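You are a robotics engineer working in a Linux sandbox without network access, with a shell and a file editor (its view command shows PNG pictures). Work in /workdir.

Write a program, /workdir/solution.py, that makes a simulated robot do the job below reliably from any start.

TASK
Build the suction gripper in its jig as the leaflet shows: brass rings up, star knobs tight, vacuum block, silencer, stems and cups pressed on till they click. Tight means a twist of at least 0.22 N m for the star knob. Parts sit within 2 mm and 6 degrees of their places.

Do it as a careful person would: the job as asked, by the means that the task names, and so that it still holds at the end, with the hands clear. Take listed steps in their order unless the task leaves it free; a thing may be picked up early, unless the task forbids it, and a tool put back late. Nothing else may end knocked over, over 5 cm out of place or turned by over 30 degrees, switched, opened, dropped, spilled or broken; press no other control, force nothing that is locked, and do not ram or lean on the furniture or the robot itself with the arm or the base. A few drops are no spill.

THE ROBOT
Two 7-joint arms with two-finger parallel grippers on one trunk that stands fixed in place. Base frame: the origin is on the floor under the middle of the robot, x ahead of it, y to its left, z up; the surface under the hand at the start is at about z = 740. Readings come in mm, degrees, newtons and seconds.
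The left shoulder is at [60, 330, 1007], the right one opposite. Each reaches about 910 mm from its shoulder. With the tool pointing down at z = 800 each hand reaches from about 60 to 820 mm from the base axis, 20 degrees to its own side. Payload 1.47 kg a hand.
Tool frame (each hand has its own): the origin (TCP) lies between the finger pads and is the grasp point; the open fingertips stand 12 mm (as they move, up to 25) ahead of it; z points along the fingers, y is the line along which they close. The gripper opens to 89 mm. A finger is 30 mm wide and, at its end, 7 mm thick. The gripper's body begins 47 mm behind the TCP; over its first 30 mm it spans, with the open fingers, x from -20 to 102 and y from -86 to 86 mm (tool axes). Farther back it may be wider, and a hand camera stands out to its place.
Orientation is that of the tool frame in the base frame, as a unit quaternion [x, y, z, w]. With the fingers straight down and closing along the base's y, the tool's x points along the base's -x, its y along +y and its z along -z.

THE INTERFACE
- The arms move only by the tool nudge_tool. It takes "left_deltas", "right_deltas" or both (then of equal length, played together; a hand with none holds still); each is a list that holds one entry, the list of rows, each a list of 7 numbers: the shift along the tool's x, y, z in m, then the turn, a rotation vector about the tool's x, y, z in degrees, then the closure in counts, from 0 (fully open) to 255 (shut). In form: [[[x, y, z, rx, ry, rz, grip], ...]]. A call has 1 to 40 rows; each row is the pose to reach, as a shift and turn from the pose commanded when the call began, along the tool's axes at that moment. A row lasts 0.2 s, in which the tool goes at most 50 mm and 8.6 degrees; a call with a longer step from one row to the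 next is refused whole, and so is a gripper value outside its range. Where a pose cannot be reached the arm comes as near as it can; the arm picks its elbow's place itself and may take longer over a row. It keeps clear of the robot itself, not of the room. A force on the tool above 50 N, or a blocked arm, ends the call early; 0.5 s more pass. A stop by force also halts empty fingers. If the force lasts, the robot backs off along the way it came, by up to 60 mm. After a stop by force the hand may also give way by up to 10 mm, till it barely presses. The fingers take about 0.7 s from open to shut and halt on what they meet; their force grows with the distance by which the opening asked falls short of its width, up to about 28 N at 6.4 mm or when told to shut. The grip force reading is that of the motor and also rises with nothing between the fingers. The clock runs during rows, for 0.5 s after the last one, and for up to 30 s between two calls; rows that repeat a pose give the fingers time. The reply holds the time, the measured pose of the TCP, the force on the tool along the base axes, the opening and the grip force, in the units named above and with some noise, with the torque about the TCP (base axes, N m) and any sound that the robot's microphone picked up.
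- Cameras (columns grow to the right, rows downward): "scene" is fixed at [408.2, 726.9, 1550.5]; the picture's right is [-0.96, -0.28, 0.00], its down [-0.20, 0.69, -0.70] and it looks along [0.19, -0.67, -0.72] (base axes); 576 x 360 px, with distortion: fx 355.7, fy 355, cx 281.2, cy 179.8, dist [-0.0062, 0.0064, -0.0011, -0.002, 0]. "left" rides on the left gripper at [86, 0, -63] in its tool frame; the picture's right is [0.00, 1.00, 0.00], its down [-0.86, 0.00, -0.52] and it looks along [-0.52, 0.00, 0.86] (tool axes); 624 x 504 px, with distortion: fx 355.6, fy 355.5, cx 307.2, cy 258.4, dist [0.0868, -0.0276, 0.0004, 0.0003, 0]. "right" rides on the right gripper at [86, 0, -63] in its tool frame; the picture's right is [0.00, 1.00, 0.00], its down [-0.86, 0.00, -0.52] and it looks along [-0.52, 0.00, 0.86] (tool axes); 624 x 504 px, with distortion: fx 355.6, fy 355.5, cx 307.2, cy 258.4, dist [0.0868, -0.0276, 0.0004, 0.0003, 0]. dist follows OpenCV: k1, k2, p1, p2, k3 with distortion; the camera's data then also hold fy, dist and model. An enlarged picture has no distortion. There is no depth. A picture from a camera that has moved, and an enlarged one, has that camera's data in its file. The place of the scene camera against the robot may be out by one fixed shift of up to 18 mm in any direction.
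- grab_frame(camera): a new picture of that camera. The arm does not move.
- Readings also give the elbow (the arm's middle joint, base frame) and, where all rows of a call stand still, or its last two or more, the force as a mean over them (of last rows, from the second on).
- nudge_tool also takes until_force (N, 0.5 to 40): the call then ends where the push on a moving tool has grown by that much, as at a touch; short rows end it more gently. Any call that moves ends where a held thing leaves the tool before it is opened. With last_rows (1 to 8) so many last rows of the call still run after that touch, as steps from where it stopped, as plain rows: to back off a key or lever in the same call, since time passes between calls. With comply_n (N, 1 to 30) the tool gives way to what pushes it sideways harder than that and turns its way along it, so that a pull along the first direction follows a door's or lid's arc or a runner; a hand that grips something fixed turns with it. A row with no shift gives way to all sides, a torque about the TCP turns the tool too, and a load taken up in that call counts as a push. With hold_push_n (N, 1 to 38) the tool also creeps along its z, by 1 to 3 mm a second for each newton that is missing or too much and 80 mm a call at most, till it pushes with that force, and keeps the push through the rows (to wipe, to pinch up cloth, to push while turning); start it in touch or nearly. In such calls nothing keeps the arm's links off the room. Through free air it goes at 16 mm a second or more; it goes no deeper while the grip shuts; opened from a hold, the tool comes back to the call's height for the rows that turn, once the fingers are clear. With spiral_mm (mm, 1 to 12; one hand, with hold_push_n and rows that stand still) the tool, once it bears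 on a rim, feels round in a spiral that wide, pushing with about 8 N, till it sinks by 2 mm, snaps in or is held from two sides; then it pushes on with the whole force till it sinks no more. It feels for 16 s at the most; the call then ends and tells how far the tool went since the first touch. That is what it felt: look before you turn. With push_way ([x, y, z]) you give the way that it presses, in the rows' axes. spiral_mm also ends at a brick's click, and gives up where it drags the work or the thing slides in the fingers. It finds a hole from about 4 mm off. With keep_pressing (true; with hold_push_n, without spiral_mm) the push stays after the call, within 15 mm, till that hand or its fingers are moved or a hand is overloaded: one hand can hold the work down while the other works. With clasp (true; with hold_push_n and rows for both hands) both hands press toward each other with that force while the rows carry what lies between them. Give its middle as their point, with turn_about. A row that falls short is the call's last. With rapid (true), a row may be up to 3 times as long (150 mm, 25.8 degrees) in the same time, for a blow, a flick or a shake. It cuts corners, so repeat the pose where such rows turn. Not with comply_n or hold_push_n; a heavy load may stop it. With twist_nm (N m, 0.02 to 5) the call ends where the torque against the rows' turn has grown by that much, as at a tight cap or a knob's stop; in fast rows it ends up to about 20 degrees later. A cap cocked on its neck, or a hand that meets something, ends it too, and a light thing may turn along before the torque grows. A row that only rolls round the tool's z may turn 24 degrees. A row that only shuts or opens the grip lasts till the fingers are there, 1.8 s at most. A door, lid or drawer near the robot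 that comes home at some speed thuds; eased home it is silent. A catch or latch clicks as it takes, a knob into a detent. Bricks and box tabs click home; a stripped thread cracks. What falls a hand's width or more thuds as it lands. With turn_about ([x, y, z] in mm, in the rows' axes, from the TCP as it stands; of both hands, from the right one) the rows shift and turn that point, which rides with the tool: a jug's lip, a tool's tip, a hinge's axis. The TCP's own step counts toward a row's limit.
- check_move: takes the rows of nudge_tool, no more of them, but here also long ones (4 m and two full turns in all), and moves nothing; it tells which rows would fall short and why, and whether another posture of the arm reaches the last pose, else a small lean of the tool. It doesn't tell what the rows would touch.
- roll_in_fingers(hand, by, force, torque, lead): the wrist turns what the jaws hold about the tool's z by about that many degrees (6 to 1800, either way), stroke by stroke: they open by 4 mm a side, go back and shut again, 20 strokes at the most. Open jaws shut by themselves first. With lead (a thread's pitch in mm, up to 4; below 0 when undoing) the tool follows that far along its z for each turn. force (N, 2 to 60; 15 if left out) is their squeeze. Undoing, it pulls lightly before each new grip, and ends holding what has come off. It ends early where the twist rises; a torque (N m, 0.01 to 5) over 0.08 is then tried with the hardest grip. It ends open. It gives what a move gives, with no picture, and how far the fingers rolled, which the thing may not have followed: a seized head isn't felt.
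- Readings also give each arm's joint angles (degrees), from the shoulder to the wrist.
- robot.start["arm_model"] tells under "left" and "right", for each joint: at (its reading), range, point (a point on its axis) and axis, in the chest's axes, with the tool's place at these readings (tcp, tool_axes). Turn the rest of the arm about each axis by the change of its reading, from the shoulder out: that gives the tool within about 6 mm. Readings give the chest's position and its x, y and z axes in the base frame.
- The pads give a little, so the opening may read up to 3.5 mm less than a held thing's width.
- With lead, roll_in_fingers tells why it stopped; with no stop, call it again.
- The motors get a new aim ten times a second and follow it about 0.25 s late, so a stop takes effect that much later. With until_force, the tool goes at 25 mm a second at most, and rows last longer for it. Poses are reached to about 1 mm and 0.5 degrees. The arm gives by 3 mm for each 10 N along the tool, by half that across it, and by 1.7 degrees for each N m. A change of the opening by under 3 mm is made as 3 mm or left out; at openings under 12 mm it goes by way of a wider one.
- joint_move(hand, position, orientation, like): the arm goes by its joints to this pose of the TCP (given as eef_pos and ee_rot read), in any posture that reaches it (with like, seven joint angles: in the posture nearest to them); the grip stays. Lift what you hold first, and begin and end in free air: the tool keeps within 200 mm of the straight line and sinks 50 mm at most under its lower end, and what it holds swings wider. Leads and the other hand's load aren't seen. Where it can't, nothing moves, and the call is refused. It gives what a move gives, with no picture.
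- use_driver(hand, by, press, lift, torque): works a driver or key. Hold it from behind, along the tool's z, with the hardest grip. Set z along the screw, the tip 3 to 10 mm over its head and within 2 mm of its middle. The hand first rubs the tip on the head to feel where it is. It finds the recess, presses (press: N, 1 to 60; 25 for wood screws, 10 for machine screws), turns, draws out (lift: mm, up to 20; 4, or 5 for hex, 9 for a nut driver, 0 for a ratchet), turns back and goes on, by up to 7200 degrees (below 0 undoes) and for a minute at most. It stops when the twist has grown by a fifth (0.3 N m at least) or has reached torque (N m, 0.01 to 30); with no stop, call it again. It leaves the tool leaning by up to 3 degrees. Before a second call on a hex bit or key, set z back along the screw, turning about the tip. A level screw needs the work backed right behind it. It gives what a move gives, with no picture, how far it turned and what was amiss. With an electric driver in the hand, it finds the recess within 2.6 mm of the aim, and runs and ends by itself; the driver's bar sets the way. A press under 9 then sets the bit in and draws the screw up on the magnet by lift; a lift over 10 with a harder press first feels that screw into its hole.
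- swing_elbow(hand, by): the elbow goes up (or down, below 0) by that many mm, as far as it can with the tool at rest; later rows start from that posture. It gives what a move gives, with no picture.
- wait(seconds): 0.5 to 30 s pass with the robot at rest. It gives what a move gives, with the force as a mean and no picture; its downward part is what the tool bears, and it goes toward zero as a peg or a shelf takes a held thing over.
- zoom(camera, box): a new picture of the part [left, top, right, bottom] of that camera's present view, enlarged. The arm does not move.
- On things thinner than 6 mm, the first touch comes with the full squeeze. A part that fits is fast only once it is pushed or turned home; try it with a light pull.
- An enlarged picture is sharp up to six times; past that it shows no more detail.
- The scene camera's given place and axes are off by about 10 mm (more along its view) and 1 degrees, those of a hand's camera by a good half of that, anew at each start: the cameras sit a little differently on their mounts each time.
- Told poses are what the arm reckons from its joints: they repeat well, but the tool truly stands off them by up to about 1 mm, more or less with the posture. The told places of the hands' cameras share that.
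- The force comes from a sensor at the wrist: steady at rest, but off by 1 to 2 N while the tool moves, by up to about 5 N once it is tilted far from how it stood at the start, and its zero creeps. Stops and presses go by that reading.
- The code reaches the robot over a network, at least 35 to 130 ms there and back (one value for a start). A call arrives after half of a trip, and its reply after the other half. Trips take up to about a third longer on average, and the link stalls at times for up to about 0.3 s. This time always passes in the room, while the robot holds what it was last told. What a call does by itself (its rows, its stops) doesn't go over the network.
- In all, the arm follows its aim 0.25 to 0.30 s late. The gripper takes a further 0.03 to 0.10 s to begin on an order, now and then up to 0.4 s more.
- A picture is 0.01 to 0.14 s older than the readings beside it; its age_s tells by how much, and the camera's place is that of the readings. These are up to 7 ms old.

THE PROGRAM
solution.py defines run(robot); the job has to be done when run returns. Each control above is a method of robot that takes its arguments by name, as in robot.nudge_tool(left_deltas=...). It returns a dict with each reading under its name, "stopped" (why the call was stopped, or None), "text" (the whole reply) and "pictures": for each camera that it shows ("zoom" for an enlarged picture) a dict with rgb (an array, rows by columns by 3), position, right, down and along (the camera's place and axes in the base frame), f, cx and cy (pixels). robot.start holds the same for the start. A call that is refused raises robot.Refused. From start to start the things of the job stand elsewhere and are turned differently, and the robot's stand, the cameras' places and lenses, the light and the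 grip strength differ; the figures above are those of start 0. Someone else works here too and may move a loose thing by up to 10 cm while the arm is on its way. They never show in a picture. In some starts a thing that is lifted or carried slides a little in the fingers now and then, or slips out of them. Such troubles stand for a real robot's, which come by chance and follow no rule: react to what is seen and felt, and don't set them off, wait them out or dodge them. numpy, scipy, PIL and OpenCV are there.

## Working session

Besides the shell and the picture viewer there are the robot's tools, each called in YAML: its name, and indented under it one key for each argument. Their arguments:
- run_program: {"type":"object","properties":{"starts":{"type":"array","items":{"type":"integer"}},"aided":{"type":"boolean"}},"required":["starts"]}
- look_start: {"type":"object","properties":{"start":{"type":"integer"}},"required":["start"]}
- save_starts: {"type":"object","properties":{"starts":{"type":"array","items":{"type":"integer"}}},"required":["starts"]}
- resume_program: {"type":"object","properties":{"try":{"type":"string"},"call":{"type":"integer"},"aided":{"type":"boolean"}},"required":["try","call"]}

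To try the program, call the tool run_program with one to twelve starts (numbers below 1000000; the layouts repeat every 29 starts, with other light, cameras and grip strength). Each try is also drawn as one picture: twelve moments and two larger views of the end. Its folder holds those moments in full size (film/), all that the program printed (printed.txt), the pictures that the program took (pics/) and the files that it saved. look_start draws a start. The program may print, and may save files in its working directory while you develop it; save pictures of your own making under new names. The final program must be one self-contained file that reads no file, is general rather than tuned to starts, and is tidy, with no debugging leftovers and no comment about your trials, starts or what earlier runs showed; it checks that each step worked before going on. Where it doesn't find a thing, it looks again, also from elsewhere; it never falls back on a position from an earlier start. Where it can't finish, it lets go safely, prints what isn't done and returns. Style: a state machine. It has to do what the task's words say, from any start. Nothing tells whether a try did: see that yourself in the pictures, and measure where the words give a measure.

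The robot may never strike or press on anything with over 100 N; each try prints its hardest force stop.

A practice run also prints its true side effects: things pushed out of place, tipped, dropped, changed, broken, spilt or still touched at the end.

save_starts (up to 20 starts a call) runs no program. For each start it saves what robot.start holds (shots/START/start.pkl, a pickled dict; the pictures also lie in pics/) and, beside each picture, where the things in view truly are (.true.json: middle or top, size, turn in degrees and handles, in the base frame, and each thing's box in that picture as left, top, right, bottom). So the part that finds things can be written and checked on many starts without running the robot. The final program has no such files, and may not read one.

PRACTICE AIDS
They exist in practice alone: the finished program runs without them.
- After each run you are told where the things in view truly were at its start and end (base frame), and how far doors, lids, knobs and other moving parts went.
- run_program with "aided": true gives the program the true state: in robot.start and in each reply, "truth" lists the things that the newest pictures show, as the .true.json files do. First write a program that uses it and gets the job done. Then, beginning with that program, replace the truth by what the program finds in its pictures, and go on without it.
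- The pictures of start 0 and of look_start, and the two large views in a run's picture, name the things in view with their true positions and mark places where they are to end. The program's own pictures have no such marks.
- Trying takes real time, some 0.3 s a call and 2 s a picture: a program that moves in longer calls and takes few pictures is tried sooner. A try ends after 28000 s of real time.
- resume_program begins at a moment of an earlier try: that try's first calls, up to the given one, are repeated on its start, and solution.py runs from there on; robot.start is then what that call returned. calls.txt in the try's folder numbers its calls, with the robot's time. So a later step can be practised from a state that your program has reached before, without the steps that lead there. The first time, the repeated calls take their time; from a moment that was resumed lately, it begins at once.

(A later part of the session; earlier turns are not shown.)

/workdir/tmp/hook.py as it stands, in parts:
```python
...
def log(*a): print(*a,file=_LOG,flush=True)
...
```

```bash
cd /workdir; cat > lg.sh <<'EOF'
#!/bin/bash
# lg.sh run_start : digest
grep -vE "^    |^      view|STATE (choose|inspect|insert|fasten|set_down)" /workdir/runs/$1/log.txt | sed -e 's/ real=[0-9]* cpu=[0-9]* rss=[0-9]*//' -e 's/  */ /g' | cut -c1-${2:-200}
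EOF
chmod +x lg.sh; ./lg.sh 018_start1
```

```text
STATE survey t=0.0 call 0 
 FOUND {} jig:0.75 beam:0.93 knob:0.90 knob:0.83 lock:0.93 cup:0.74 cup:0.73 cup:0.69 cup:0.65 arm:1.00 arm:0.97 stem:0.76 stem:0.68 stem:0.63 stem:0.61 ncer:0.77 rack:4.80 bin:1.37 flet:2.72
STATE search t=52.3 call 42 
 FOUND {} jig:0.75 beam:0.93 knob:0.90 knob:0.83 lock:0.93 cup:0.74 cup:0.73 cup:0.69 cup:0.65 arm:1.00 arm:0.97 stem:0.76 stem:0.68 stem:0.63 stem:0.61 ncer:0.77 rack:4.80 bin:1.37 flet:2.72
STATE pick t=52.3 call 42 main beam l at [360. 131. 769.] q 0.93 tilt 0 w 25/37 sw 0 cost 0.0 least 1.0 -> seat [470. 50. 754.] tilt 0 op 37 sw 0 cost 0.1
 CONFIRM main beam q 0.94 moved 0.7 truth d [-0.3 0.9 -0.1] tilt 0
 HELD main beam shift [-0.1 0.1 -0.4] turn [-0.1 -0. -0.2] q 0.94 truth d [ 0.1 0.7 -0.6] tilt 0
 DRIFT [0.36, -0.48, -0.03, -0.04, -0.29, 0.14] q 0.98 beam 
 DRIFT [-0.0, -0.63, -0.27, 0.22, 0.19, 0.08] q 0.87 beam 
 SEATED q 0.90 truth d [-0.2 0. -0.4] tilt 0
 MISFIT main beam [0.2 0.4 0.2 0.1]
STATE pick t=111.8 call 63 silencer r at [585. -13. 748.] q 0.77 tilt 0 w 16/28 sw 0 cost 0.0 least 1.0 -> SPOT [592. 13. 748.] tilt 0 op 28 sw 0 cost 1.6
 CONFIRM suction cup q 0.68 moved 0.8 truth d [1.2 0.9 0. ] tilt 0 | silencer q 0.85 moved 2.3 truth d [1.5 0.9 0. ] tilt 90
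STATE pick t=142.3 call 77 cross arm l at [453. 295. 746.] q 1.00 tilt 0 w 25/37 sw 0 cost 0.0 least 1.0 -> seat [470. -35. 790.] tilt 0 op 37 sw 0 cost 1.5
 CONFIRM cross arm q 0.95 moved 0.2 truth d [-0.5 1.1 -0.2] tilt 0
 HELD cross arm shift [-0.1 -0.1 -0.6] turn [ 0.5 0. -0.1] q 0.97 truth d [ 0.1 0.9 -0.8] tilt 0
 DRIFT [-0.62, -0.3, 0.59, 0.22, -0.35, 0.01] q 0.73 beam [ 0.2 -0.1 0.5 0.1 0.2 -0.2]
 DRIFT [-0.52, -0.37, 0.5, 0.3, 0.44, 0.08] q 0.93 beam [ 0.2 -0.1 0.6 0.1 0.2 -0.2]
 SEATED q 0.91 truth d [ 0.4 -0.2 0.2] tilt 0
 MISFIT cross arm [ 0.7 -0.2 2.9 0.3]
STATE pick t=182.7 call 98 cross arm l at [578. 353. 746.] q 0.97 tilt 0 w 25/37 sw 0 cost 0.0 least 1.0 -> seat [470. 135. 790.] tilt 0 op 37 sw 0 cost 1.3
 CONFIRM cross arm q 1.00 moved 0.5 truth d [-0.7 1. -0.1] tilt 0
 HELD cross arm shift [-0.2 -0.1 -0.4] turn [ 0.5 -0.1 -0. ] q 0.99 truth d [ 0.3 0.7 -0.3] tilt 0
 DRIFT [0.38, -0.43, 0.09, -0.03, -0.33, -0.04] q 0.79 beam [ 0.2 -0. 0.6 0.1 0.2 -0.3]
 DRIFT [0.37, -0.95, -0.62, 0.14, 0.26, 0.15] q 0.81 beam [ 0. -0. 0.6 0.1 0.2 -0.3]
 SEATED q 0.92 truth d [ 0.6 0. -0.6] tilt 0
 MISFIT cross arm [0.2 0.6 0.2 0.3]
STATE pick t=222.1 call 118 star knob r at [315. 272. 751.] q 0.90 tilt 0 w 34/46 sw 0 cost 0.0 least 1.0 -> seat [470. -35. 809.] tilt 0 op 46 sw 0 cost 0.0
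 CONFIRM star knob q 0.91 moved 2.8 truth d [2.8 0.5 0.3] tilt 0
SETBACK Setback('the fingers did not close on the part as they should')
STATE recover t=235.8 call 126 Setback('the fingers did not close on the part as they should')
STATE search t=238.7 call 128 
 CONFIRM 
 FOUND {} arm:0.92 arm:0.91 beam:0.90 jig:0.75 knob:0.83 lock:0.93 cup:0.74 cup:0.73 cup:0.68 cup:0.65 stem:0.76 stem:0.68 stem:0.63 stem:0.61 ncer:0.00 knob:0.90 rack:4.80 bin:1.37 flet:2.72
STATE pick t=241.8 call 131 star knob r at [314. 275. 751.] q 0.90 tilt 0 w 34/46 sw 0 cost 0.0 least 1.0 -> seat [470. -35. 809.] tilt 0 op 46 sw 0 cost 0.0
 CONFIRM star knob q 0.85 moved 1.0 truth d [-0.5 0.3 0.2] tilt 0
SETBACK Setback('the fingers did not close on the part as they should')
STATE recover t=251.9 call 138 Setback('the fingers did not close on the part as they should')
STATE search t=254.8 call 140 
 CONFIRM 
 FOUND {} arm:0.92 arm:0.91 beam:0.90 jig:0.75 knob:0.83 lock:0.93 cup:0.74 cup:0.73 cup:0.68 cup:0.65 stem:0.76 stem:0.68 stem:0.63 stem:0.61 ncer:0.00 knob:0.84 rack:4.80 bin:1.37 flet:2.72
STATE pick t=257.5 call 143 star knob r at [315. 275. 751.] q 0.84 tilt 0 w 34/46 sw 0 cost 0.0 least 1.0 -> seat [470. -35. 809.] tilt 0 op 46 sw 0 cost 0.0
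 CONFIRM star knob q 0.86 moved 2.1 truth d [1.3 2.3 0.3] tilt 0
SETBACK Setback('the fingers did not close on the part as they should')
STATE recover t=266.6 call 150 Setback('the fingers did not close on the part as they should')
STATE search t=269.6 call 152 
 CONFIRM 
 FOUND {} arm:0.92 arm:0.91 beam:0.90 jig:0.75 knob:0.83 lock:0.93 cup:0.74 cup:0.73 cup:0.68 cup:0.65 stem:0.76 stem:0.68 stem:0.63 stem:0.61 ncer:0.00 knob:0.89 rack:4.80 bin:1.37 flet:2.72
STATE pick t=271.5 call 155 star knob r at [314. 274. 751.] q 0.89 tilt 0 w 34/46 sw 0 cost 0.0 least 1.0 -> seat [470. -35. 809.] tilt 0 op 46 sw 0 cost 0.0
 CONFIRM star knob q 0.91 moved 1.3 truth d [0.1 1.7 0.3] tilt 0
SETBACK Setback('the fingers did not close on the part as they should')
STATE recover t=281.4 call 162 Setback('the fingers did not close on the part as they should')
STATE search t=284.3 call 164 
 CONFIRM 
 FOUND {} arm:0.92 arm:0.91 beam:0.90 jig:0.75 knob:0.83 lock:0.93 cup:0.74 cup:0.73 cup:0.68 cup:0.65 stem:0.76 stem:0.68 stem:0.63 stem:0.61 ncer:0.00 knob:0.90 rack:4.80 bin:1.37 flet:2.72
STATE pick t=286.2 call 167 star knob r at [315. 274. 751.] q 0.90 tilt 0 w 34/46 sw 0 cost 0.0 least 1.0 -> seat [470. -35. 809.] tilt 0 op 46 sw 0 cost 0.0
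 CONFIRM star knob q 0.92 moved 2.7 truth d [ 2.3 -1.1 0.3] tilt 0
SETBACK Setback('the fingers did not close on the part as they should')
STATE recover t=298.9 call 174 Setback('the fingers did not close on the part as they should')
STATE search t=301.8 call 176 
 CONFIRM 
 FOUND {} arm:0.92 arm:0.91 beam:0.90 jig:0.75 knob:0.83 lock:0.93 cup:0.74 cup:0.73 cup:0.68 cup:0.65 stem:0.76 stem:0.68 stem:0.63 stem:0.61 ncer:0.00 knob:0.89 rack:4.80 bin:1.37 flet:2.72
STATE pick t=306.1 call 179 star knob l at [538. 488. 751.] q 0.83 tilt 0 w 34/46 sw 0 cost 0.0 least 1.0 -> seat [470. -35. 809.] tilt 0 op 46 sw 0 cost 0.0
 CONFIRM star knob q 0.96 moved 1.1 truth d [0.1 2. 0.3] tilt 0
SETBACK Setback('the fingers did not close on the part as they should')
STATE recover t=319.4 call 187 Setback('the fingers did not close on the part as they should')
STATE search t=322.4 call 189 
 CONFIRM 
 FOUND {} arm:0.92 arm:0.91 beam:0.90 jig:0.75 lock:0.93 cup:0.74 cup:0.73 cup:0.68 cup:0.65 stem:0.76 stem:0.68 stem:0.63 stem:0.61 ncer:0.00 knob:0.89 knob:0.81 rack:4.80 bin:1.37 flet:2.72
STATE pick t=325.2 call 192 star knob l at [538. 489. 751.] q 0.81 tilt 0 w 34/46 sw 0 cost 0.0 least 1.0 -> seat [470. -35. 809.] tilt 0 op 46 sw 0 cost 0.0
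 CONFIRM star knob q 0.97 moved 1.8 truth d [-0.6 2. 0.3] tilt 0
SETBACK Setback('the fingers did not close on the part as they should')
STATE recover t=334.4 call 199 Setback('the fingers did not close on the part as they should')
STATE search t=337.4 call 201 
 CONFIRM 
 FOUND {} arm:0.92 arm:0.91 beam:0.90 jig:0.75 lock:0.93 cup:0.74 cup:0.73 cup:0.68 cup:0.65 stem:0.76 stem:0.68 stem:0.63 stem:0.61 ncer:0.00 knob:0.89 knob:0.83 rack:4.80 bin:1.37 flet:2.72
STATE pick t=339.1 call 204 star knob l at [538. 489. 751.] q 0.83 tilt 0 w 34/46 sw 0 cost 0.0 least 1.0 -> seat [470. -35. 809.] tilt 0 op 46 sw 0 cost 0.0
 CONFIRM star knob q 1.00 moved 1.0 truth d [0.6 0. 0.3] tilt 0
SETBACK Setback('the fingers did not close on the part as they should')
STATE recover t=351.9 call 211 Setback('the fingers did not close on the part as they should')
STATE search t=354.8 call 213 
 CONFIRM 
 FOUND {} arm:0.92 arm:0.91 beam:0.90 jig:0.75 lock:0.93 cup:0.74 cup:0.73 cup:0.68 cup:0.65 stem:0.76 stem:0.68 stem:0.63 stem:0.61 ncer:0.00 knob:0.89 knob:0.78 rack:4.80 bin:1.37 flet:2.72
STATE pick t=360.1 call 216 star knob l at [538. 489. 751.] q 0.78 tilt 0 w 34/46 sw 0 cost 0.0 least 1.0 -> seat [470. -35. 809.] tilt 0 op 46 sw 0 cost 0.0
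 CONFIRM star knob q 0.84 moved 0.9 truth d [-0.5 0.9 0.2] tilt 0
SETBACK Setback('the fingers did not close on the part as they should')
STATE recover t=369.4 call 223 Setback('the fingers did not close on the part as they should')
STATE search t=372.4 call 225 
 CONFIRM 
 FOUND {} arm:0.92 arm:0.91 beam:0.90 jig:0.75 lock:0.93 cup:0.74 cup:0.73 cup:0.68 cup:0.65 stem:0.76 stem:0.68 stem:0.63 stem:0.61 ncer:0.00 knob:0.89 knob:0.80 rack:4.80 bin:1.37 flet:2.72
STATE pick t=374.2 call 228 star knob l at [538. 489. 751.] q 0.80 tilt 0 w 34/46 sw 0 cost 0.0 least 1.0 -> seat [470. -35. 809.] tilt 0 op 46 sw 0 cost 0.0
 CONFIRM star knob q 0.86 moved 1.1 truth d [-0.5 1.1 0.2] tilt 0
SETBACK Setback('the fingers did not close on the part as they should')
STATE recover t=386.0 call 235 Setback('the fingers did not close on the part as they should')
STATE search t=389.0 call 237 
 CONFIRM 
 FOUND {} arm:0.92 arm:0.91 beam:0.90 jig:0.75 lock:0.93 cup:0.74 cup:0.73 cup:0.68 cup:0.65 stem:0.76 stem:0.68 stem:0.63 stem:0.61 ncer:0.00 knob:0.89 knob:0.82 rack:4.80 bin:1.37 flet:2.72
STATE pick t=393.1 call 240 star knob l at [538. 489. 751.] q 0.82 tilt 0 w 34/46 sw 20 cost 0.2 least 1.0 -> seat [470. -35. 809.] tilt 0 op 46 sw 0 cost 0.0
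 CONFIRM star knob q 0.92 moved 0.8 truth d [-0.6 0.5 0.2] tilt 0
SETBACK Setback('the fingers did not close on the part as they should')
STATE recover t=406.9 call 247 Setback('the fingers did not close on the part as they should')
STATE search t=409.9 call 249 
 CONFIRM 
 FOUND {} arm:0.92 arm:0.91 beam:0.90 jig:0.75 lock:0.93 cup:0.74 cup:0.73 cup:0.68 cup:0.65 stem:0.76 stem:0.68 stem:0.63 stem:0.61 ncer:0.00 knob:0.89 knob:0.80 rack:4.80 bin:1.37 flet:2.72
STATE pick t=415.9 call 252 star knob l at [315. 275. 751.] q 0.89 tilt 20 w 34/46 sw 0 cost 1.0 least 1.0 -> seat [470. -35. 809.] tilt 20 op 46 sw 0 cost 0.0
 CONFIRM star knob q 0.88 moved 2.0 truth d [1.4 1.7 0.3] tilt 0
SETBACK Setback('the fingers did not close on the part as they should')
STATE recover t=426.7 call 259 Setback('the fingers did not close on the part as they should')
STATE search t=429.6 call 261 
 CONFIRM 
 FOUND {} arm:0.92 arm:0.91 beam:0.90 jig:0.75 lock:0.93 cup:0.74 cup:0.73 cup:0.68 cup:0.65 stem:0.76 stem:0.68 stem:0.63 stem:0.61 ncer:0.00 knob:0.80 knob:0.91 rack:4.80 bin:1.37 flet:2.72
STATE pick t=433.1 call 264 star knob l at [316. 274. 751.] q 0.91 tilt 20 w 34/46 sw 0 cost 1.0 least 1.0 -> seat [470. -35. 809.] tilt 20 op 46 sw 0 cost 0.0
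 CONFIRM star knob q 0.76 moved 1.4 truth d [0.6 0.1 0.2] tilt 0
SETBACK Setback('the fingers did not close on the part as they should')
STATE recover t=445.1 call 271 Setback('the fingers did not close on the part as they should')
STATE search t=448.0 call 273 
 CONFIRM 
 FOUND {} arm:0.92 arm:0.91 beam:0.90 jig:0.75 lock:0.93 cup:0.74 cup:0.73 cup:0.68 cup:0.65 stem:0.76 stem:0.68 stem:0.63 stem:0.61 ncer:0.00 knob:0.80 knob:0.87 rack:4.80 bin:1.37 flet:2.72
STATE pick t=452.3 call 276 star knob l at [316. 274. 751.] q 0.87 tilt 20 w 34/46 sw -15 cost 1.1 least 1.0 -> seat [470. -35. 809.] tilt 20 op 46 sw 0 cost 0.0
 CONFIRM star knob q 0.93 moved 0.9 truth d [-0.1 0.7 0.2] tilt 0
SETBACK Setback('the fingers did not close on the part as they should')
STATE recover t=462.4 call 283 Setback('the fingers did not close on the part as they should')
STATE search t=465.4 call 285 
 CONFIRM 
 FOUND {} arm:0.92 arm:0.91 beam:0.90 jig:0.75 lock:0.93 cup:0.74 cup:0.73 cup:0.68 cup:0.65 stem:0.76 stem:0.68 stem:0.63 stem:0.61 ncer:0.00 knob:0.80 knob:0.87 rack:4.80 bin:1.37 flet:2.72
STATE pick t=468.1 call 288 star knob r at [315. 274. 751.] q 0.87 tilt 20 w 34/46 sw 0 cost 1.0 least 1.0 -> seat [470. -35. 809.] tilt 20 op 46 sw 0 cost 0.0
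 CONFIRM star knob q 0.97 moved 2.8 truth d [2.4 0.5 0.3] tilt 0
SETBACK Setback('the fingers did not close on the part as they should')
STATE recover t=484.1 call 296 Setback('the fingers did not close on the part as they should')
STATE search t=487.1 call 298 
 CONFIRM 
 FOUND {} arm:0.92 arm:0.91 beam:0.90 jig:0.75 lock:0.93 cup:0.74 cup:0.73 cup:0.68 cup:0.65 stem:0.76 stem:0.68 stem:0.63 stem:0.61 ncer:0.00 knob:0.80 knob:0.90 rack:4.80 bin:1.37 flet:2.72
STATE pick t=490.6 call 301 star knob r at [314. 275. 751.] q 0.90 tilt 20 w 34/46 sw 0 cost 1.0 least 1.0 -> seat [470. -35. 809.] tilt 20 op 46 sw 0 cost 0.0
 CONFIRM star knob q 0.79 moved 1.6 truth d [-0.9 0.5 0.2] tilt 0
SETBACK Setback('the fingers did not close on the part as they should')
STATE recover t=500.2 call 308 Setback('the fingers did not close on the part as they should')
STATE search t=503.2 call 310 
 CONFIRM 
 FOUND {} arm:0.92 arm:0.91 beam:0.90 jig:0.75 lock:0.93 cup:0.74 cup:0.73 cup:0.68 cup:0.65 stem:0.76 stem:0.68 stem:0.63 stem:0.61 ncer:0.00 knob:0.80 knob:0.89 rack:4.80 bin:1.37 flet:2.72
STATE pick t=505.5 call 313 star knob r at [314. 275. 751.] q 0.89 tilt 0 w 38/50 sw 0 cost 1.0 least 1.0 -> seat [470. -35. 809.] tilt 0 op 50 sw 0 cost 0.0
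 CONFIRM star knob q 0.86 moved 1.7 truth d [ 0.4 -1.2 0.2] tilt 0
 HELD star knob shift [-1.4 -0.1 0.1] turn [-0.2 1.1 0.3] q 0.96 truth d [ 0.9 -2.4 0.8] tilt 0
 DRIFT [-0.54, 0.75, -0.23, -0.63, 0.19, 0.05] q 0.69 beam [ 0.1 0. 0.6 0.2 0.2 -0.3]
 DRIFT [-0.97, -0.04, 1.14, 0.7, 0.07, -0.05] q 0.67 beam [ 0.4 0.2 0.7 0.2 0.2 -0.3]
 SEATED q 0.91 truth d [ 0.2 -0.3 -1.2] tilt 0
 MISFIT star knob [0.1 8.4 0.4 0. ]
 DRIFT [-0.97, 0.31, 1.08, 0.61, -0.17, 0.36] q 0.54 beam [ 0.4 -0.1 0.7 0.1 0.2 -0.3]
 SEATED q 0.89 truth d [1.4 0.1 0.4] tilt 0
 MISFIT star knob [ 0.6 -0.2 1.2 0. ]
STATE pick t=717.8 call 347 star knob l at [538. 490. 751.] q 0.80 tilt 20 w 34/46 sw 0 cost 1.0 least 1.0 -> seat [470. 135. 809.] tilt 20 op 46 sw 0 cost 0.0
 CONFIRM star knob q 0.85 moved 3.0 truth d [1. 2.8 0.3] tilt 0
SETBACK Setback('the fingers did not close on the part as they should')
STATE recover t=730.2 call 355 Setback('the fingers did not close on the part as they should')
STATE search t=733.2 call 357 
 CONFIRM 
 FOUND {} knob:0.89 arm:0.92 arm:0.91 beam:0.90 jig:0.75 lock:0.93 cup:0.74 cup:0.73 cup:0.68 cup:0.65 stem:0.76 stem:0.68 stem:0.63 stem:0.61 ncer:0.00 knob:0.80 rack:4.80 bin:1.37 flet:2.72
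STATE pick t=736.3 call 360 star knob l at [538. 489. 751.] q 0.80 tilt 20 w 34/46 sw 0 cost 1.0 least 1.0 -> seat [470. 135. 809.] tilt 20 op 46 sw 0 cost 0.0
 CONFIRM star knob q 0.86 moved 2.3 truth d [0. 3. 0.3] tilt 0
SETBACK Setback('the fingers did not close on the part as they should')
STATE recover t=746.0 call 367 Setback('the fingers did not close on the part as they should')
STATE search t=749.0 call 369 
 CONFIRM 
 FOUND {} knob:0.89 arm:0.92 arm:0.91 beam:0.90 jig:0.75 lock:0.93 cup:0.74 cup:0.73 cup:0.68 cup:0.65 stem:0.76 stem:0.68 stem:0.63 stem:0.61 ncer:0.00 knob:0.81 rack:4.80 bin:1.37 flet:2.72
STATE pick t=751.1 call 372 star knob l at [539. 489. 751.] q 0.81 tilt 20 w 34/46 sw 0 cost 1.0 least 1.0 -> seat [470. 135. 809.] tilt 20 op 46 sw 0 cost 0.0
 CONFIRM star knob q 0.98 moved 0.4 truth d [-0.4 0.9 0.2] tilt 0
SETBACK Setback('the fingers did not close on the part as they should')
STATE recover t=760.4 call 379 Setback('the fingers did not close on the part as they should')
STATE search t=763.4 call 381 
 CONFIRM 
 FOUND {} knob:0.89 arm:0.92 arm:0.91 beam:0.90 jig:0.75 lock:0.93 cup:0.74 cup:0.73 cup:0.68 cup:0.65 stem:0.76 stem:0.68 stem:0.63 stem:0.61 ncer:0.00 knob:0.80 rack:4.80 bin:1.37 flet:2.72
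STATE pick t=765.0 call 384 star knob l at [539. 490. 751.] q 0.80 tilt 20 w 34/46 sw 0 cost 1.0 least 1.0 -> seat [470. 135. 809.] tilt 20 op 46 sw 0 cost 0.0
 CONFIRM star knob q 0.86 moved 1.3 truth d [ 0.4 -0.8 0.3] tilt 0
SETBACK Setback('the fingers did not close on the part as they should')
STATE recover t=777.5 call 391 Setback('the fingers did not close on the part as they should')
STATE search t=780.5 call 393 
 CONFIRM 
 FOUND {} knob:0.89 arm:0.92 arm:0.91 beam:0.90 jig:0.75 lock:0.93 cup:0.74 cup:0.73 cup:0.68 cup:0.65 stem:0.76 stem:0.68 stem:0.63 stem:0.61 ncer:0.00 knob:0.80 rack:4.80 bin:1.37 flet:2.72
STATE pick t=785.1 call 396 star knob l at [538. 490. 751.] q 0.80 tilt 20 w 34/46 sw 0 cost 1.0 least 1.0 -> seat [470. 135. 809.] tilt 20 op 46 sw 0 cost 0.0
 CONFIRM star knob q 0.98 moved 1.1 truth d [0.6 1.2 0.3] tilt 0
SETBACK Setback('the fingers did not close on the part as they should')
STATE recover t=798.0 call 403 Setback('the fingers did not close on the part as they should')
STATE search t=801.0 call 405 
 CONFIRM 
 FOUND {} knob:0.89 arm:0.92 arm:0.91 beam:0.90 jig:0.75 lock:0.93 cup:0.74 cup:0.73 cup:0.68 cup:0.65 stem:0.76 stem:0.68 stem:0.63 stem:0.61 ncer:0.00 knob:0.74 rack:4.80 bin:1.37 flet:2.72
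STATE pick t=806.8 call 408 star knob l at [537. 490. 751.] q 0.74 tilt 20 w 34/46 sw 0 cost 1.0 least 1.0 -> seat [470. 135. 809.] tilt 20 op 46 sw 0 cost 0.0
 CONFIRM star knob q 0.94 moved 0.7 truth d [0.3 0.7 0.2] tilt 0
SETBACK Setback('the fingers did not close on the part as they should')
STATE recover t=816.0 call 415 Setback('the fingers did not close on the part as they should')
STATE search t=819.0 call 417 
 CONFIRM 
 FOUND {} knob:0.89 arm:0.92 arm:0.91 beam:0.90 jig:0.75 lock:0.93 cup:0.74 cup:0.73 cup:0.68 cup:0.65 stem:0.76 stem:0.68 stem:0.63 stem:0.61 ncer:0.00 knob:0.80 rack:4.80 bin:1.37 flet:2.72
STATE pick t=820.9 call 420 star knob l at [537. 490. 751.] q 0.80 tilt 20 w 34/46 sw 0 cost 1.0 least 1.0 -> seat [470. 135. 809.] tilt 20 op 46 sw 0 cost 0.0
 CONFIRM star knob q 0.86 moved 2.4 truth d [1.9 0.5 0.3] tilt 0
SETBACK Setback('the fingers did not close on the part as they should')
STATE recover t=832.6 call 427 Setback('the fingers did not close on the part as they should')
STATE search t=835.6 call 429 
 CONFIRM 
 FOUND {} knob:0.89 arm:0.92 arm:0.91 beam:0.90 jig:0.75 lock:0.93 cup:0.74 cup:0.73 cup:0.68 cup:0.65 stem:0.76 stem:0.68 stem:0.63 stem:0.61 ncer:0.00 knob:0.81 rack:4.80 bin:1.37 flet:2.72
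STATE pick t=839.4 call 432 star knob l at [538. 490. 751.] q 0.81 tilt 0 w 38/50 sw 0 cost 1.0 least 1.0 -> seat [470. 135. 809.] tilt 0 op 50 sw 0 cost 0.0
 CONFIRM star knob q 1.00 moved 1.5 truth d [0.6 0.5 0.3] tilt 0
 HELD star knob shift [-1.5 0.4 0.9] turn [-0.1 0.3 -0.1] q 0.93 truth d [ 0.8 -0.5 1.4] tilt 0
 DRIFT [0.06, -0.58, -1.83, -0.25, -0.08, 0.54] q 0.63 beam [ 0.4 0.4 0.8 0.1 0.1 -0.3]
 DRIFT [0.09, -0.66, -1.22, 0.43, -0.09, 0.11] q 0.78 beam [ 0.1 -0.1 0.8 0.2 0.1 0.2]
 SEATED q 0.95 truth d [ 0.8 -0.4 0. ] tilt 0
 MISFIT star knob [0.5 7.2 1.6 0. ]
 DRIFT [0.07, -0.75, -1.41, 0.27, 0.22, 1.07] q 0.56 beam [ 0.1 -0.1 0.7 0.2 0.1 0.1]
 SEATED q 0.96 truth d [ 0.2 -0.4 0.8] tilt 0
 MISFIT star knob [ 0.9 -0.5 1.1 0. ]
STATE pick t=1056.5 call 470 vacuum block r at [ 360. -155. 752.] q 0.93 tilt 0 w 26/38 sw 0 cost 0.1 least 1.0 -> seat [470. 50. 791.] tilt 0 op 38 sw 0 cost 0.2
 CONFIRM vacuum block q 1.00 moved 1.1 truth d [0.6 1.4 0.1] tilt 0 | suction cup q 0.61 moved 0.7 truth d [0.1 1.3 0. ] tilt 0 | suction cup q 0.61 moved 0.7 truth d [0.7 0.9 0. ] tilt 0
 HELD vacuum block shift [-0.8 -0.2 -0. ] turn [-0.3 -0.2 0.1] q 0.99 truth d [-0.1 2.1 0.5] tilt 0
 DRIFT [-0.35, -0.71, 0.85, 0.29, -0.05, 1.05] q 0.72 beam [ 0.1 -0. 0.7 0.2 0.1 0.2]
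 DRIFT [-0.51, -0.42, 0.7, 0.22, -0.16, 0.75] q 0.39 beam [ 0.1 0.1 0.8 0.2 0.1 -0.1]
 SEATED q 0.98 truth d [1.2 1.2 1.4] tilt 0
 MISFIT vacuum block [ 0.9 -0.4 1.9 0.7]
 DRIFT [-0.68, -0.47, 0.76, 0.17, 0.06, 0.55] q 0.41 beam [ 0.1 0.1 0.8 0.1 0.2 -0. ]
 SEATED q 0.93 truth d [1.2 0.4 1.6] tilt 0
 MISFIT vacuum block [ 0.7 -1.6 2.5 0.8]
STATE pick t=1112.1 call 513 silencer l at [592. 32. 748.] q 0.00 tilt 0 w 16/28 sw 0 cost 0.0 least 1.0 -> seat [469. 50. 806.] tilt 90 op 28 sw 40 cost 0.6
 CONFIRM suction cup q 0.92 moved 0.4 truth d [-0.2 0.7 -0. ] tilt 0 | silencer q 0.86 moved 3.2 truth d [-0.2 1.8 0. ] tilt 90
 HELD silencer shift [ 0.8 0.2 -0.9] turn [ 0. 0.4 -0.3] q 0.93 truth d [-0.7 1.8 -1.7] tilt 0
 DRIFT [1.83, -1.64, 1.76, -0.53, 0.36, 0.12] q 0.47 beam [0.1 0.4 0.8 0.2 0.2 0. ]
 HELD silencer shift [ 0.2 -0. -0.2] turn [-0. 0.4 -0. ] q 0.94 truth d [-0.3 1. -2.6] tilt 0
 DRIFT [1.09, -1.45, 1.6, -0.84, 0.41, 0.17] q 0.50 beam [0. 0.5 0.9 0.2 0.2 0. ]
 HELD silencer shift [ 0.1 -0. -0.1] turn [ 0. -0.1 0. ] q 0.95 truth d [-0.6 1.5 -2.2] tilt 1
 DRIFT [1.44, -1.49, 1.87, -0.83, 0.33, 0.07] q 0.45 beam [-0. 0.6 0.9 0.2 0.3 0. ]
 DRIFT [0.06, -0.04, -1.22, 0.37, 0.31, 0.21] q 0.70 beam [ 0.2 0.5 0.9 0.2 0.3 -0. ]
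 SEATED q 0.82 truth d [ 0.4 0.4 -1.8] tilt 0
 MISFIT silencer [0.4 3.8 0.2 0. ]
 DRIFT [-0.02, -0.07, -0.86, 0.42, 0.3, 0.13] q 0.72 beam [ 0.3 0.3 0.9 0.1 0.3 -0. ]
 SEATED q 0.79 truth d [-0.4 0.1 -2.5] tilt 0
 MISFIT silencer [0.8 2.5 0.2 0. ]
 DRIFT [-0.26, -0.66, -0.51, 0.42, 0.11, 0.09] q 0.78 beam [0.5 0.5 0.9 0.1 0.4 0.1]
 SEATED q 0.78 truth d [-0.3 0.9 -2.4] tilt 0
 MISFIT silencer [0.7 2.4 0.3 0. ]
 DRIFT [-0.12, -0.51, -0.64, 0.4, 0.2, 0.08] q 0.79 beam [0.6 0.5 0.9 0.1 0.4 0.1]
 SEATED q 0.79 truth d [-0.2 0.8 -2.4] tilt 0
 MISFIT silencer [0.7 2.4 0.2 0. ]
 DRIFT [-0.06, -0.7, -0.67, 0.36, 0.23, 0.08] q 0.77 beam [0.7 0.6 0.9 0.1 0.4 0.1]
 SEATED q 0.78 truth d [-0.1 0.8 -2.6] tilt 0
 MISFIT silencer [0.7 2.6 0.1 0. ]
STATE finish t=1318.9 call 669 
```

```bash
cd /workdir && grep -E "bear_down|press|screw|insert|let_go" runs/018_start1/log.txt | sed -e 's/  */ /g' -e 's/J \[[^]]*\]//' | awk '$1>1000' | cut -c1-150 | head -70
```

```text
STATE insert t=95.0 call 50 real=161 cpu=65 rss=972 
STATE insert t=163.6 call 86 real=230 cpu=81 rss=972 
STATE insert t=200.5 call 106 real=270 cpu=89 rss=972 
STATE insert t=519.9 call 321 real=543 cpu=119 rss=972 
STATE insert t=853.5 call 440 real=877 cpu=133 rss=972 
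 1040.0 #464 l screw [469.4 134. 836. ] F [-0.5 -0.4 -0.3] op 56.5  fingers rolled: 720.0 strokes: 6
 1041.0 #465 l screw [469.4 134. 836. ] err [ 0.4 -0.1 0. ] F [-0.6 -0.5 -0.2] op 56.5  
 1053.9 #466 l screw [469.8 134.5 836.1] F [-0.7 -0.3 -0.3] op 56.2  fingers rolled: 9.0 strokes: 2 stopped: the twist at the wrist rose to the torque
STATE insert t=1071.5 call 479 real=1177 cpu=137 rss=972 
 1076.3 #482 r insert [470.3 50.1 846.6] err [0. 0.1 0. ] F [-1.1 1.1 -0.4] op 25.9  
 1078.4 #485 r insert [469.5 49.8 828.5] err [-0.4 -0.1 -0.2] F [-1. 1.2 -0.6] op 25.9  
 1079.9 #486 r insert [469.7 48.9 823.9] err [-0.2 -1. 4.2] F [-1.2 0.4 -0.8] op 25.9  stopped in row 4 (right hand): TOUCH
 1081.1 #487 r bear_down [469.7 49. 824.1] err [0. 0.2 1.4] F [-1. -1.7 0.4] op 25.9  
 1082.4 #488 r bear_down [469.8 48.9 822.3] err [0.1 0.4 0.5] F [-1.1 0.1 0. ] op 25.9  
 1083.7 #489 r bear_down [470. 49.1 820.9] err [0.3 0.6 0.1] F [-0.9 0.7 -0.5] op 25.9  
 1086.5 #491 r let_go [469.7 49.3 875.8] err [-0.2 0.6 -0. ] F [-0.8 0.9 0.1] op 37.4  
 1092.4 #496 r press [467.7 48.8 844.1] err [ 0. -0.2 0. ] F [-1. 0.9 0.2] op 13.7  
 1093.9 #497 r press [467.3 48.8 840.1] err [-0.4 -0.2 6. ] F [-0.8 1.1 0.5] op 13.7  stopped in row 4 (right hand): TOUCH
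 1095.2 #498 r bear_down [467.4 48.9 840. ] err [0.1 0.1 1.1] F [-0.9 1.1 2.3] op 13.7  
 1096.4 #499 r bear_down [467.4 49. 840. ] err [0. 0.1 2. ] F [-1.6 0.3 4.5] op 13.7  
 1097.7 #500 r bear_down [467.5 49. 839.9] err [0.2 0.2 2.6] F [-3.1 -1.3 8. ] op 13.7  
 1099.0 #501 r bear_down [467.4 49. 839.9] err [0.2 0.3 1.2] F [-2.1 -0.7 8.7] op 13.7  
 1100.3 #502 r bear_down [467.5 48.9 839.9] err [0.3 0.3 2.1] F [-2.7 0. 10.1] op 13.7  
 1101.5 #503 r bear_down [467.5 49. 839.8] err [0.5 0.4 2.7] F [-3.3 -1.8 12.1] op 13.7  
 1102.8 #504 r bear_down [467.5 49. 839.8] err [0.3 0.3 1.2] F [-4. -1.3 13.6] op 13.7  
 1104.1 #505 r bear_down [467.4 48.9 839.8] err [0.5 0.4 2.1] F [-3. -0.9 14.2] op 13.7  
 1105.4 #506 r bear_down [467.4 49. 839.7] err [0.6 0.6 2.7] F [-4.3 -1.9 17.5] op 13.7  
 1106.7 #507 r bear_down [467.3 49. 839.6] err [0.3 0.3 1.1] F [-3.5 -1.8 18.4] op 13.7  
 1108.0 #508 r bear_down [467.9 49. 838.8] err [1.1 0.6 1.2] F [-3.5 -2. 19.1] op 14.0  heard: snap
 1109.4 #509 r press [465.2 46.6 839.6] err [ -1.9 -2. -12. ] F [-1. 1. 0.2] op 13.7  
STATE insert t=1130.2 call 522 real=1271 cpu=142 rss=972 
 1141.3 #528 l insert [450.7 49.7 862.3] err [ 0.4 0.2 -0.7] F [-0.8 -0.2 -0.3] op 15.5  
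 1143.3 #531 l insert [455.6 48.7 863.7] err [ 0.6 -0.4 -0.3] F [-0.6 -0.5 -0.9] op 15.5  
 1145.5 #534 l insert [454.3 49.2 844.5] err [-0.6 -0.2 -0.1] F [-0.5 -0.4 -0.7] op 15.5  
 1146.9 #535 l insert [454.3 49. 841.3] err [-0.6 -0.4 9.2] F [-0.2 -0.4 -0.4] op 15.5  stopped in row 4 (left hand): TOUCH
 1148.2 #536 l bear_down [454.5 49. 841.4] err [0.2 0. 1.3] F [-0.8 0.4 2.4] op 15.5  
 1149.5 #537 l bear_down [454.6 49.1 841.5] err [0.3 0. 2.3] F [-2.8 1.1 5.3] op 15.5  
 1150.8 #538 l bear_down [454.5 49. 841.4] err [ 0.4 -0.3 2.8] F [-2.2 2. 7. ] op 15.5  
 1152.1 #539 l bear_down [454.4 49.1 841.3] err [ 0.1 -0.2 1.1] F [-1.7 0.9 8.4] op 15.5  
 1153.2 #540 l insert [454.1 50.2 845.1] err [-0.2 1. -3.4] F [-0.1 -0.5 -0.6] op 15.5  
 1154.4 #541 l insert [454.9 49.2 863.1] err [-0. -0.2 -0.5] F [-0.8 -0.1 -0.4] op 15.5  
 1156.7 #544 l insert [455.3 49. 844.7] err [ 0.2 -0.2 -0. ] F [-0.2 -0.3 -0.3] op 15.5  
 1158.1 #545 l insert [454.8 48.7 841.7] err [-0.3 -0.5 9.5] F [-0.1 -0.1 -0.6] op 15.5  stopped in row 4 (left hand): TOUCH
 1159.4 #546 l bear_down [454.9 48.7 841.8] err [ 0.1 -0. 1.3] F [-2.4 0.5 2.1] op 15.5  
 1160.7 #547 l bear_down [454.9 48.7 841.7] err [ 0.3 -0.1 2.1] F [-1.9 1. 4.4] op 15.5  
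 1161.9 #548 l bear_down [454.8 48.6 841.7] err [ 0.4 -0.3 2.8] F [-2.6 1.6 6.7] op 15.5  
 1163.2 #549 l bear_down [454.7 48.7 841.5] err [ 0.2 -0.1 1. ] F [-2.9 0.8 10.7] op 15.5  
 1166.0 #550 l insert [453.7 49.5 834.3] err [-0.9 0.7 -6.4] F [-1.1 -0.1 1.5] op 15.5  the left tool went since the first touch: [-1.1, 0.7, -7.2] st
 1168.8 #552 l let_go [454. 49.3 888.6] err [ 0.3 -0.2 -0.7] F [-0.6 -0.2 -0.8] op 28.4  
 1183.1 #559 l press [471.6 49. 874.2] err [ 0.5 -0. 0.1] F [-0.2 0.1 -0.5] op 0.0  
 1184.8 #560 l press [471.6 48.6 868.7] err [ 0.5 -0.4 4.6] F [-0.4 -0.1 -0.1] op 0.0  stopped in row 5 (left hand): TOUCH
 1186.1 #561 l bear_down [471.7 48.5 868.6] err [ 0.1 -0.1 1.1] F [-0.6 0.1 1.7] op 0.0  
 1187.4 #562 l bear_down [471.6 48.8 868.5] err [0. 0.2 1.9] F [-0.5 -0.5 3. ] op 0.0  
 1188.6 #563 l bear_down [472.1 48.3 868.5] err [ 0.6 -0.2 2.6] F [-2. 1.1 6.7] op 0.0  
 1189.9 #564 l bear_down [471.8 48.3 868.4] err [-0.1 -0.1 1.1] F [-1.5 1.3 7.8] op 0.0  
 1191.2 #565 l bear_down [472.1 48.1 868.4] err [ 0.4 -0.4 2. ] F [-2.2 1.6 9.8] op 0.0  
 1192.5 #566 l bear_down [471.9 48.5 868.3] err [ 0.3 -0.1 2.6] F [-1.9 1.3 10.9] op 0.0  
 1193.8 #567 l bear_down [471.6 48.4 867.7] err [-0.1 -0.2 0.6] F [-3.4 2.5 12.7] op 0.0  heard: snap
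 1195.0 #568 l press [470.3 49.9 872.4] err [-1.4 1.3 -6.8] F [-0.3 0. -0.4] op 0.0  
 1200.0 #573 l press [470.6 49. 872.8] err [-0.2 -0.1 -0.4] F [-0.6 0. -0.7] op 0.0  
 1201.5 #574 l press [471. 48.8 868.4] err [ 0.2 -0.3 5.2] F [-0.7 0.1 -0.1] op 0.0  stopped in row 4 (left hand): TOUCH
 1202.8 #575 l bear_down [471. 48.7 868.3] err [ 0. -0.1 1.1] F [-1.2 0.3 2. ] op 0.0  
 1204.1 #576 l bear_down [471.1 48.7 868.3] err [ 0.2 -0.1 2. ] F [-2.1 0.9 3.7] op 0.0  
 1205.3 #577 l bear_down [471.2 48.6 868.3] err [ 0.4 -0.3 2.7] F [-2.9 1.5 5.7] op 0.0  
 1206.6 #578 l bear_down [471.1 48.9 868.3] err [0.2 0.1 1.2] F [-2. 0.7 8.4] op 0.0  
 1207.9 #579 l bear_down [471.1 48.8 868.3] err [ 0.3 -0.1 2.1] F [-2.2 1.1 9.8] op 0.0  
 1209.2 #580 l bear_down [471.1 48.8 868.2] err [ 0.4 -0.2 2.7] F [-3. 1.7 11.7] op 0.0  
 1210.5 #581 l bear_down [471.2 48.7 868.2] err [ 0.4 -0.3 1.2] F [-3.8 2.3 13.4] op 0.0  
 1211.8 #582 l bear_down [471.2 48.8 868.2] err [ 0.7 -0.4 2.1] F [-4.3 1.8 16.3] op 0.0  
 1213.0 #583 l bear_down [471. 48.7 868.2] err [ 0.8 -0.6 2.8] F [-3.3 2.2 17.6] op 0.0  
```

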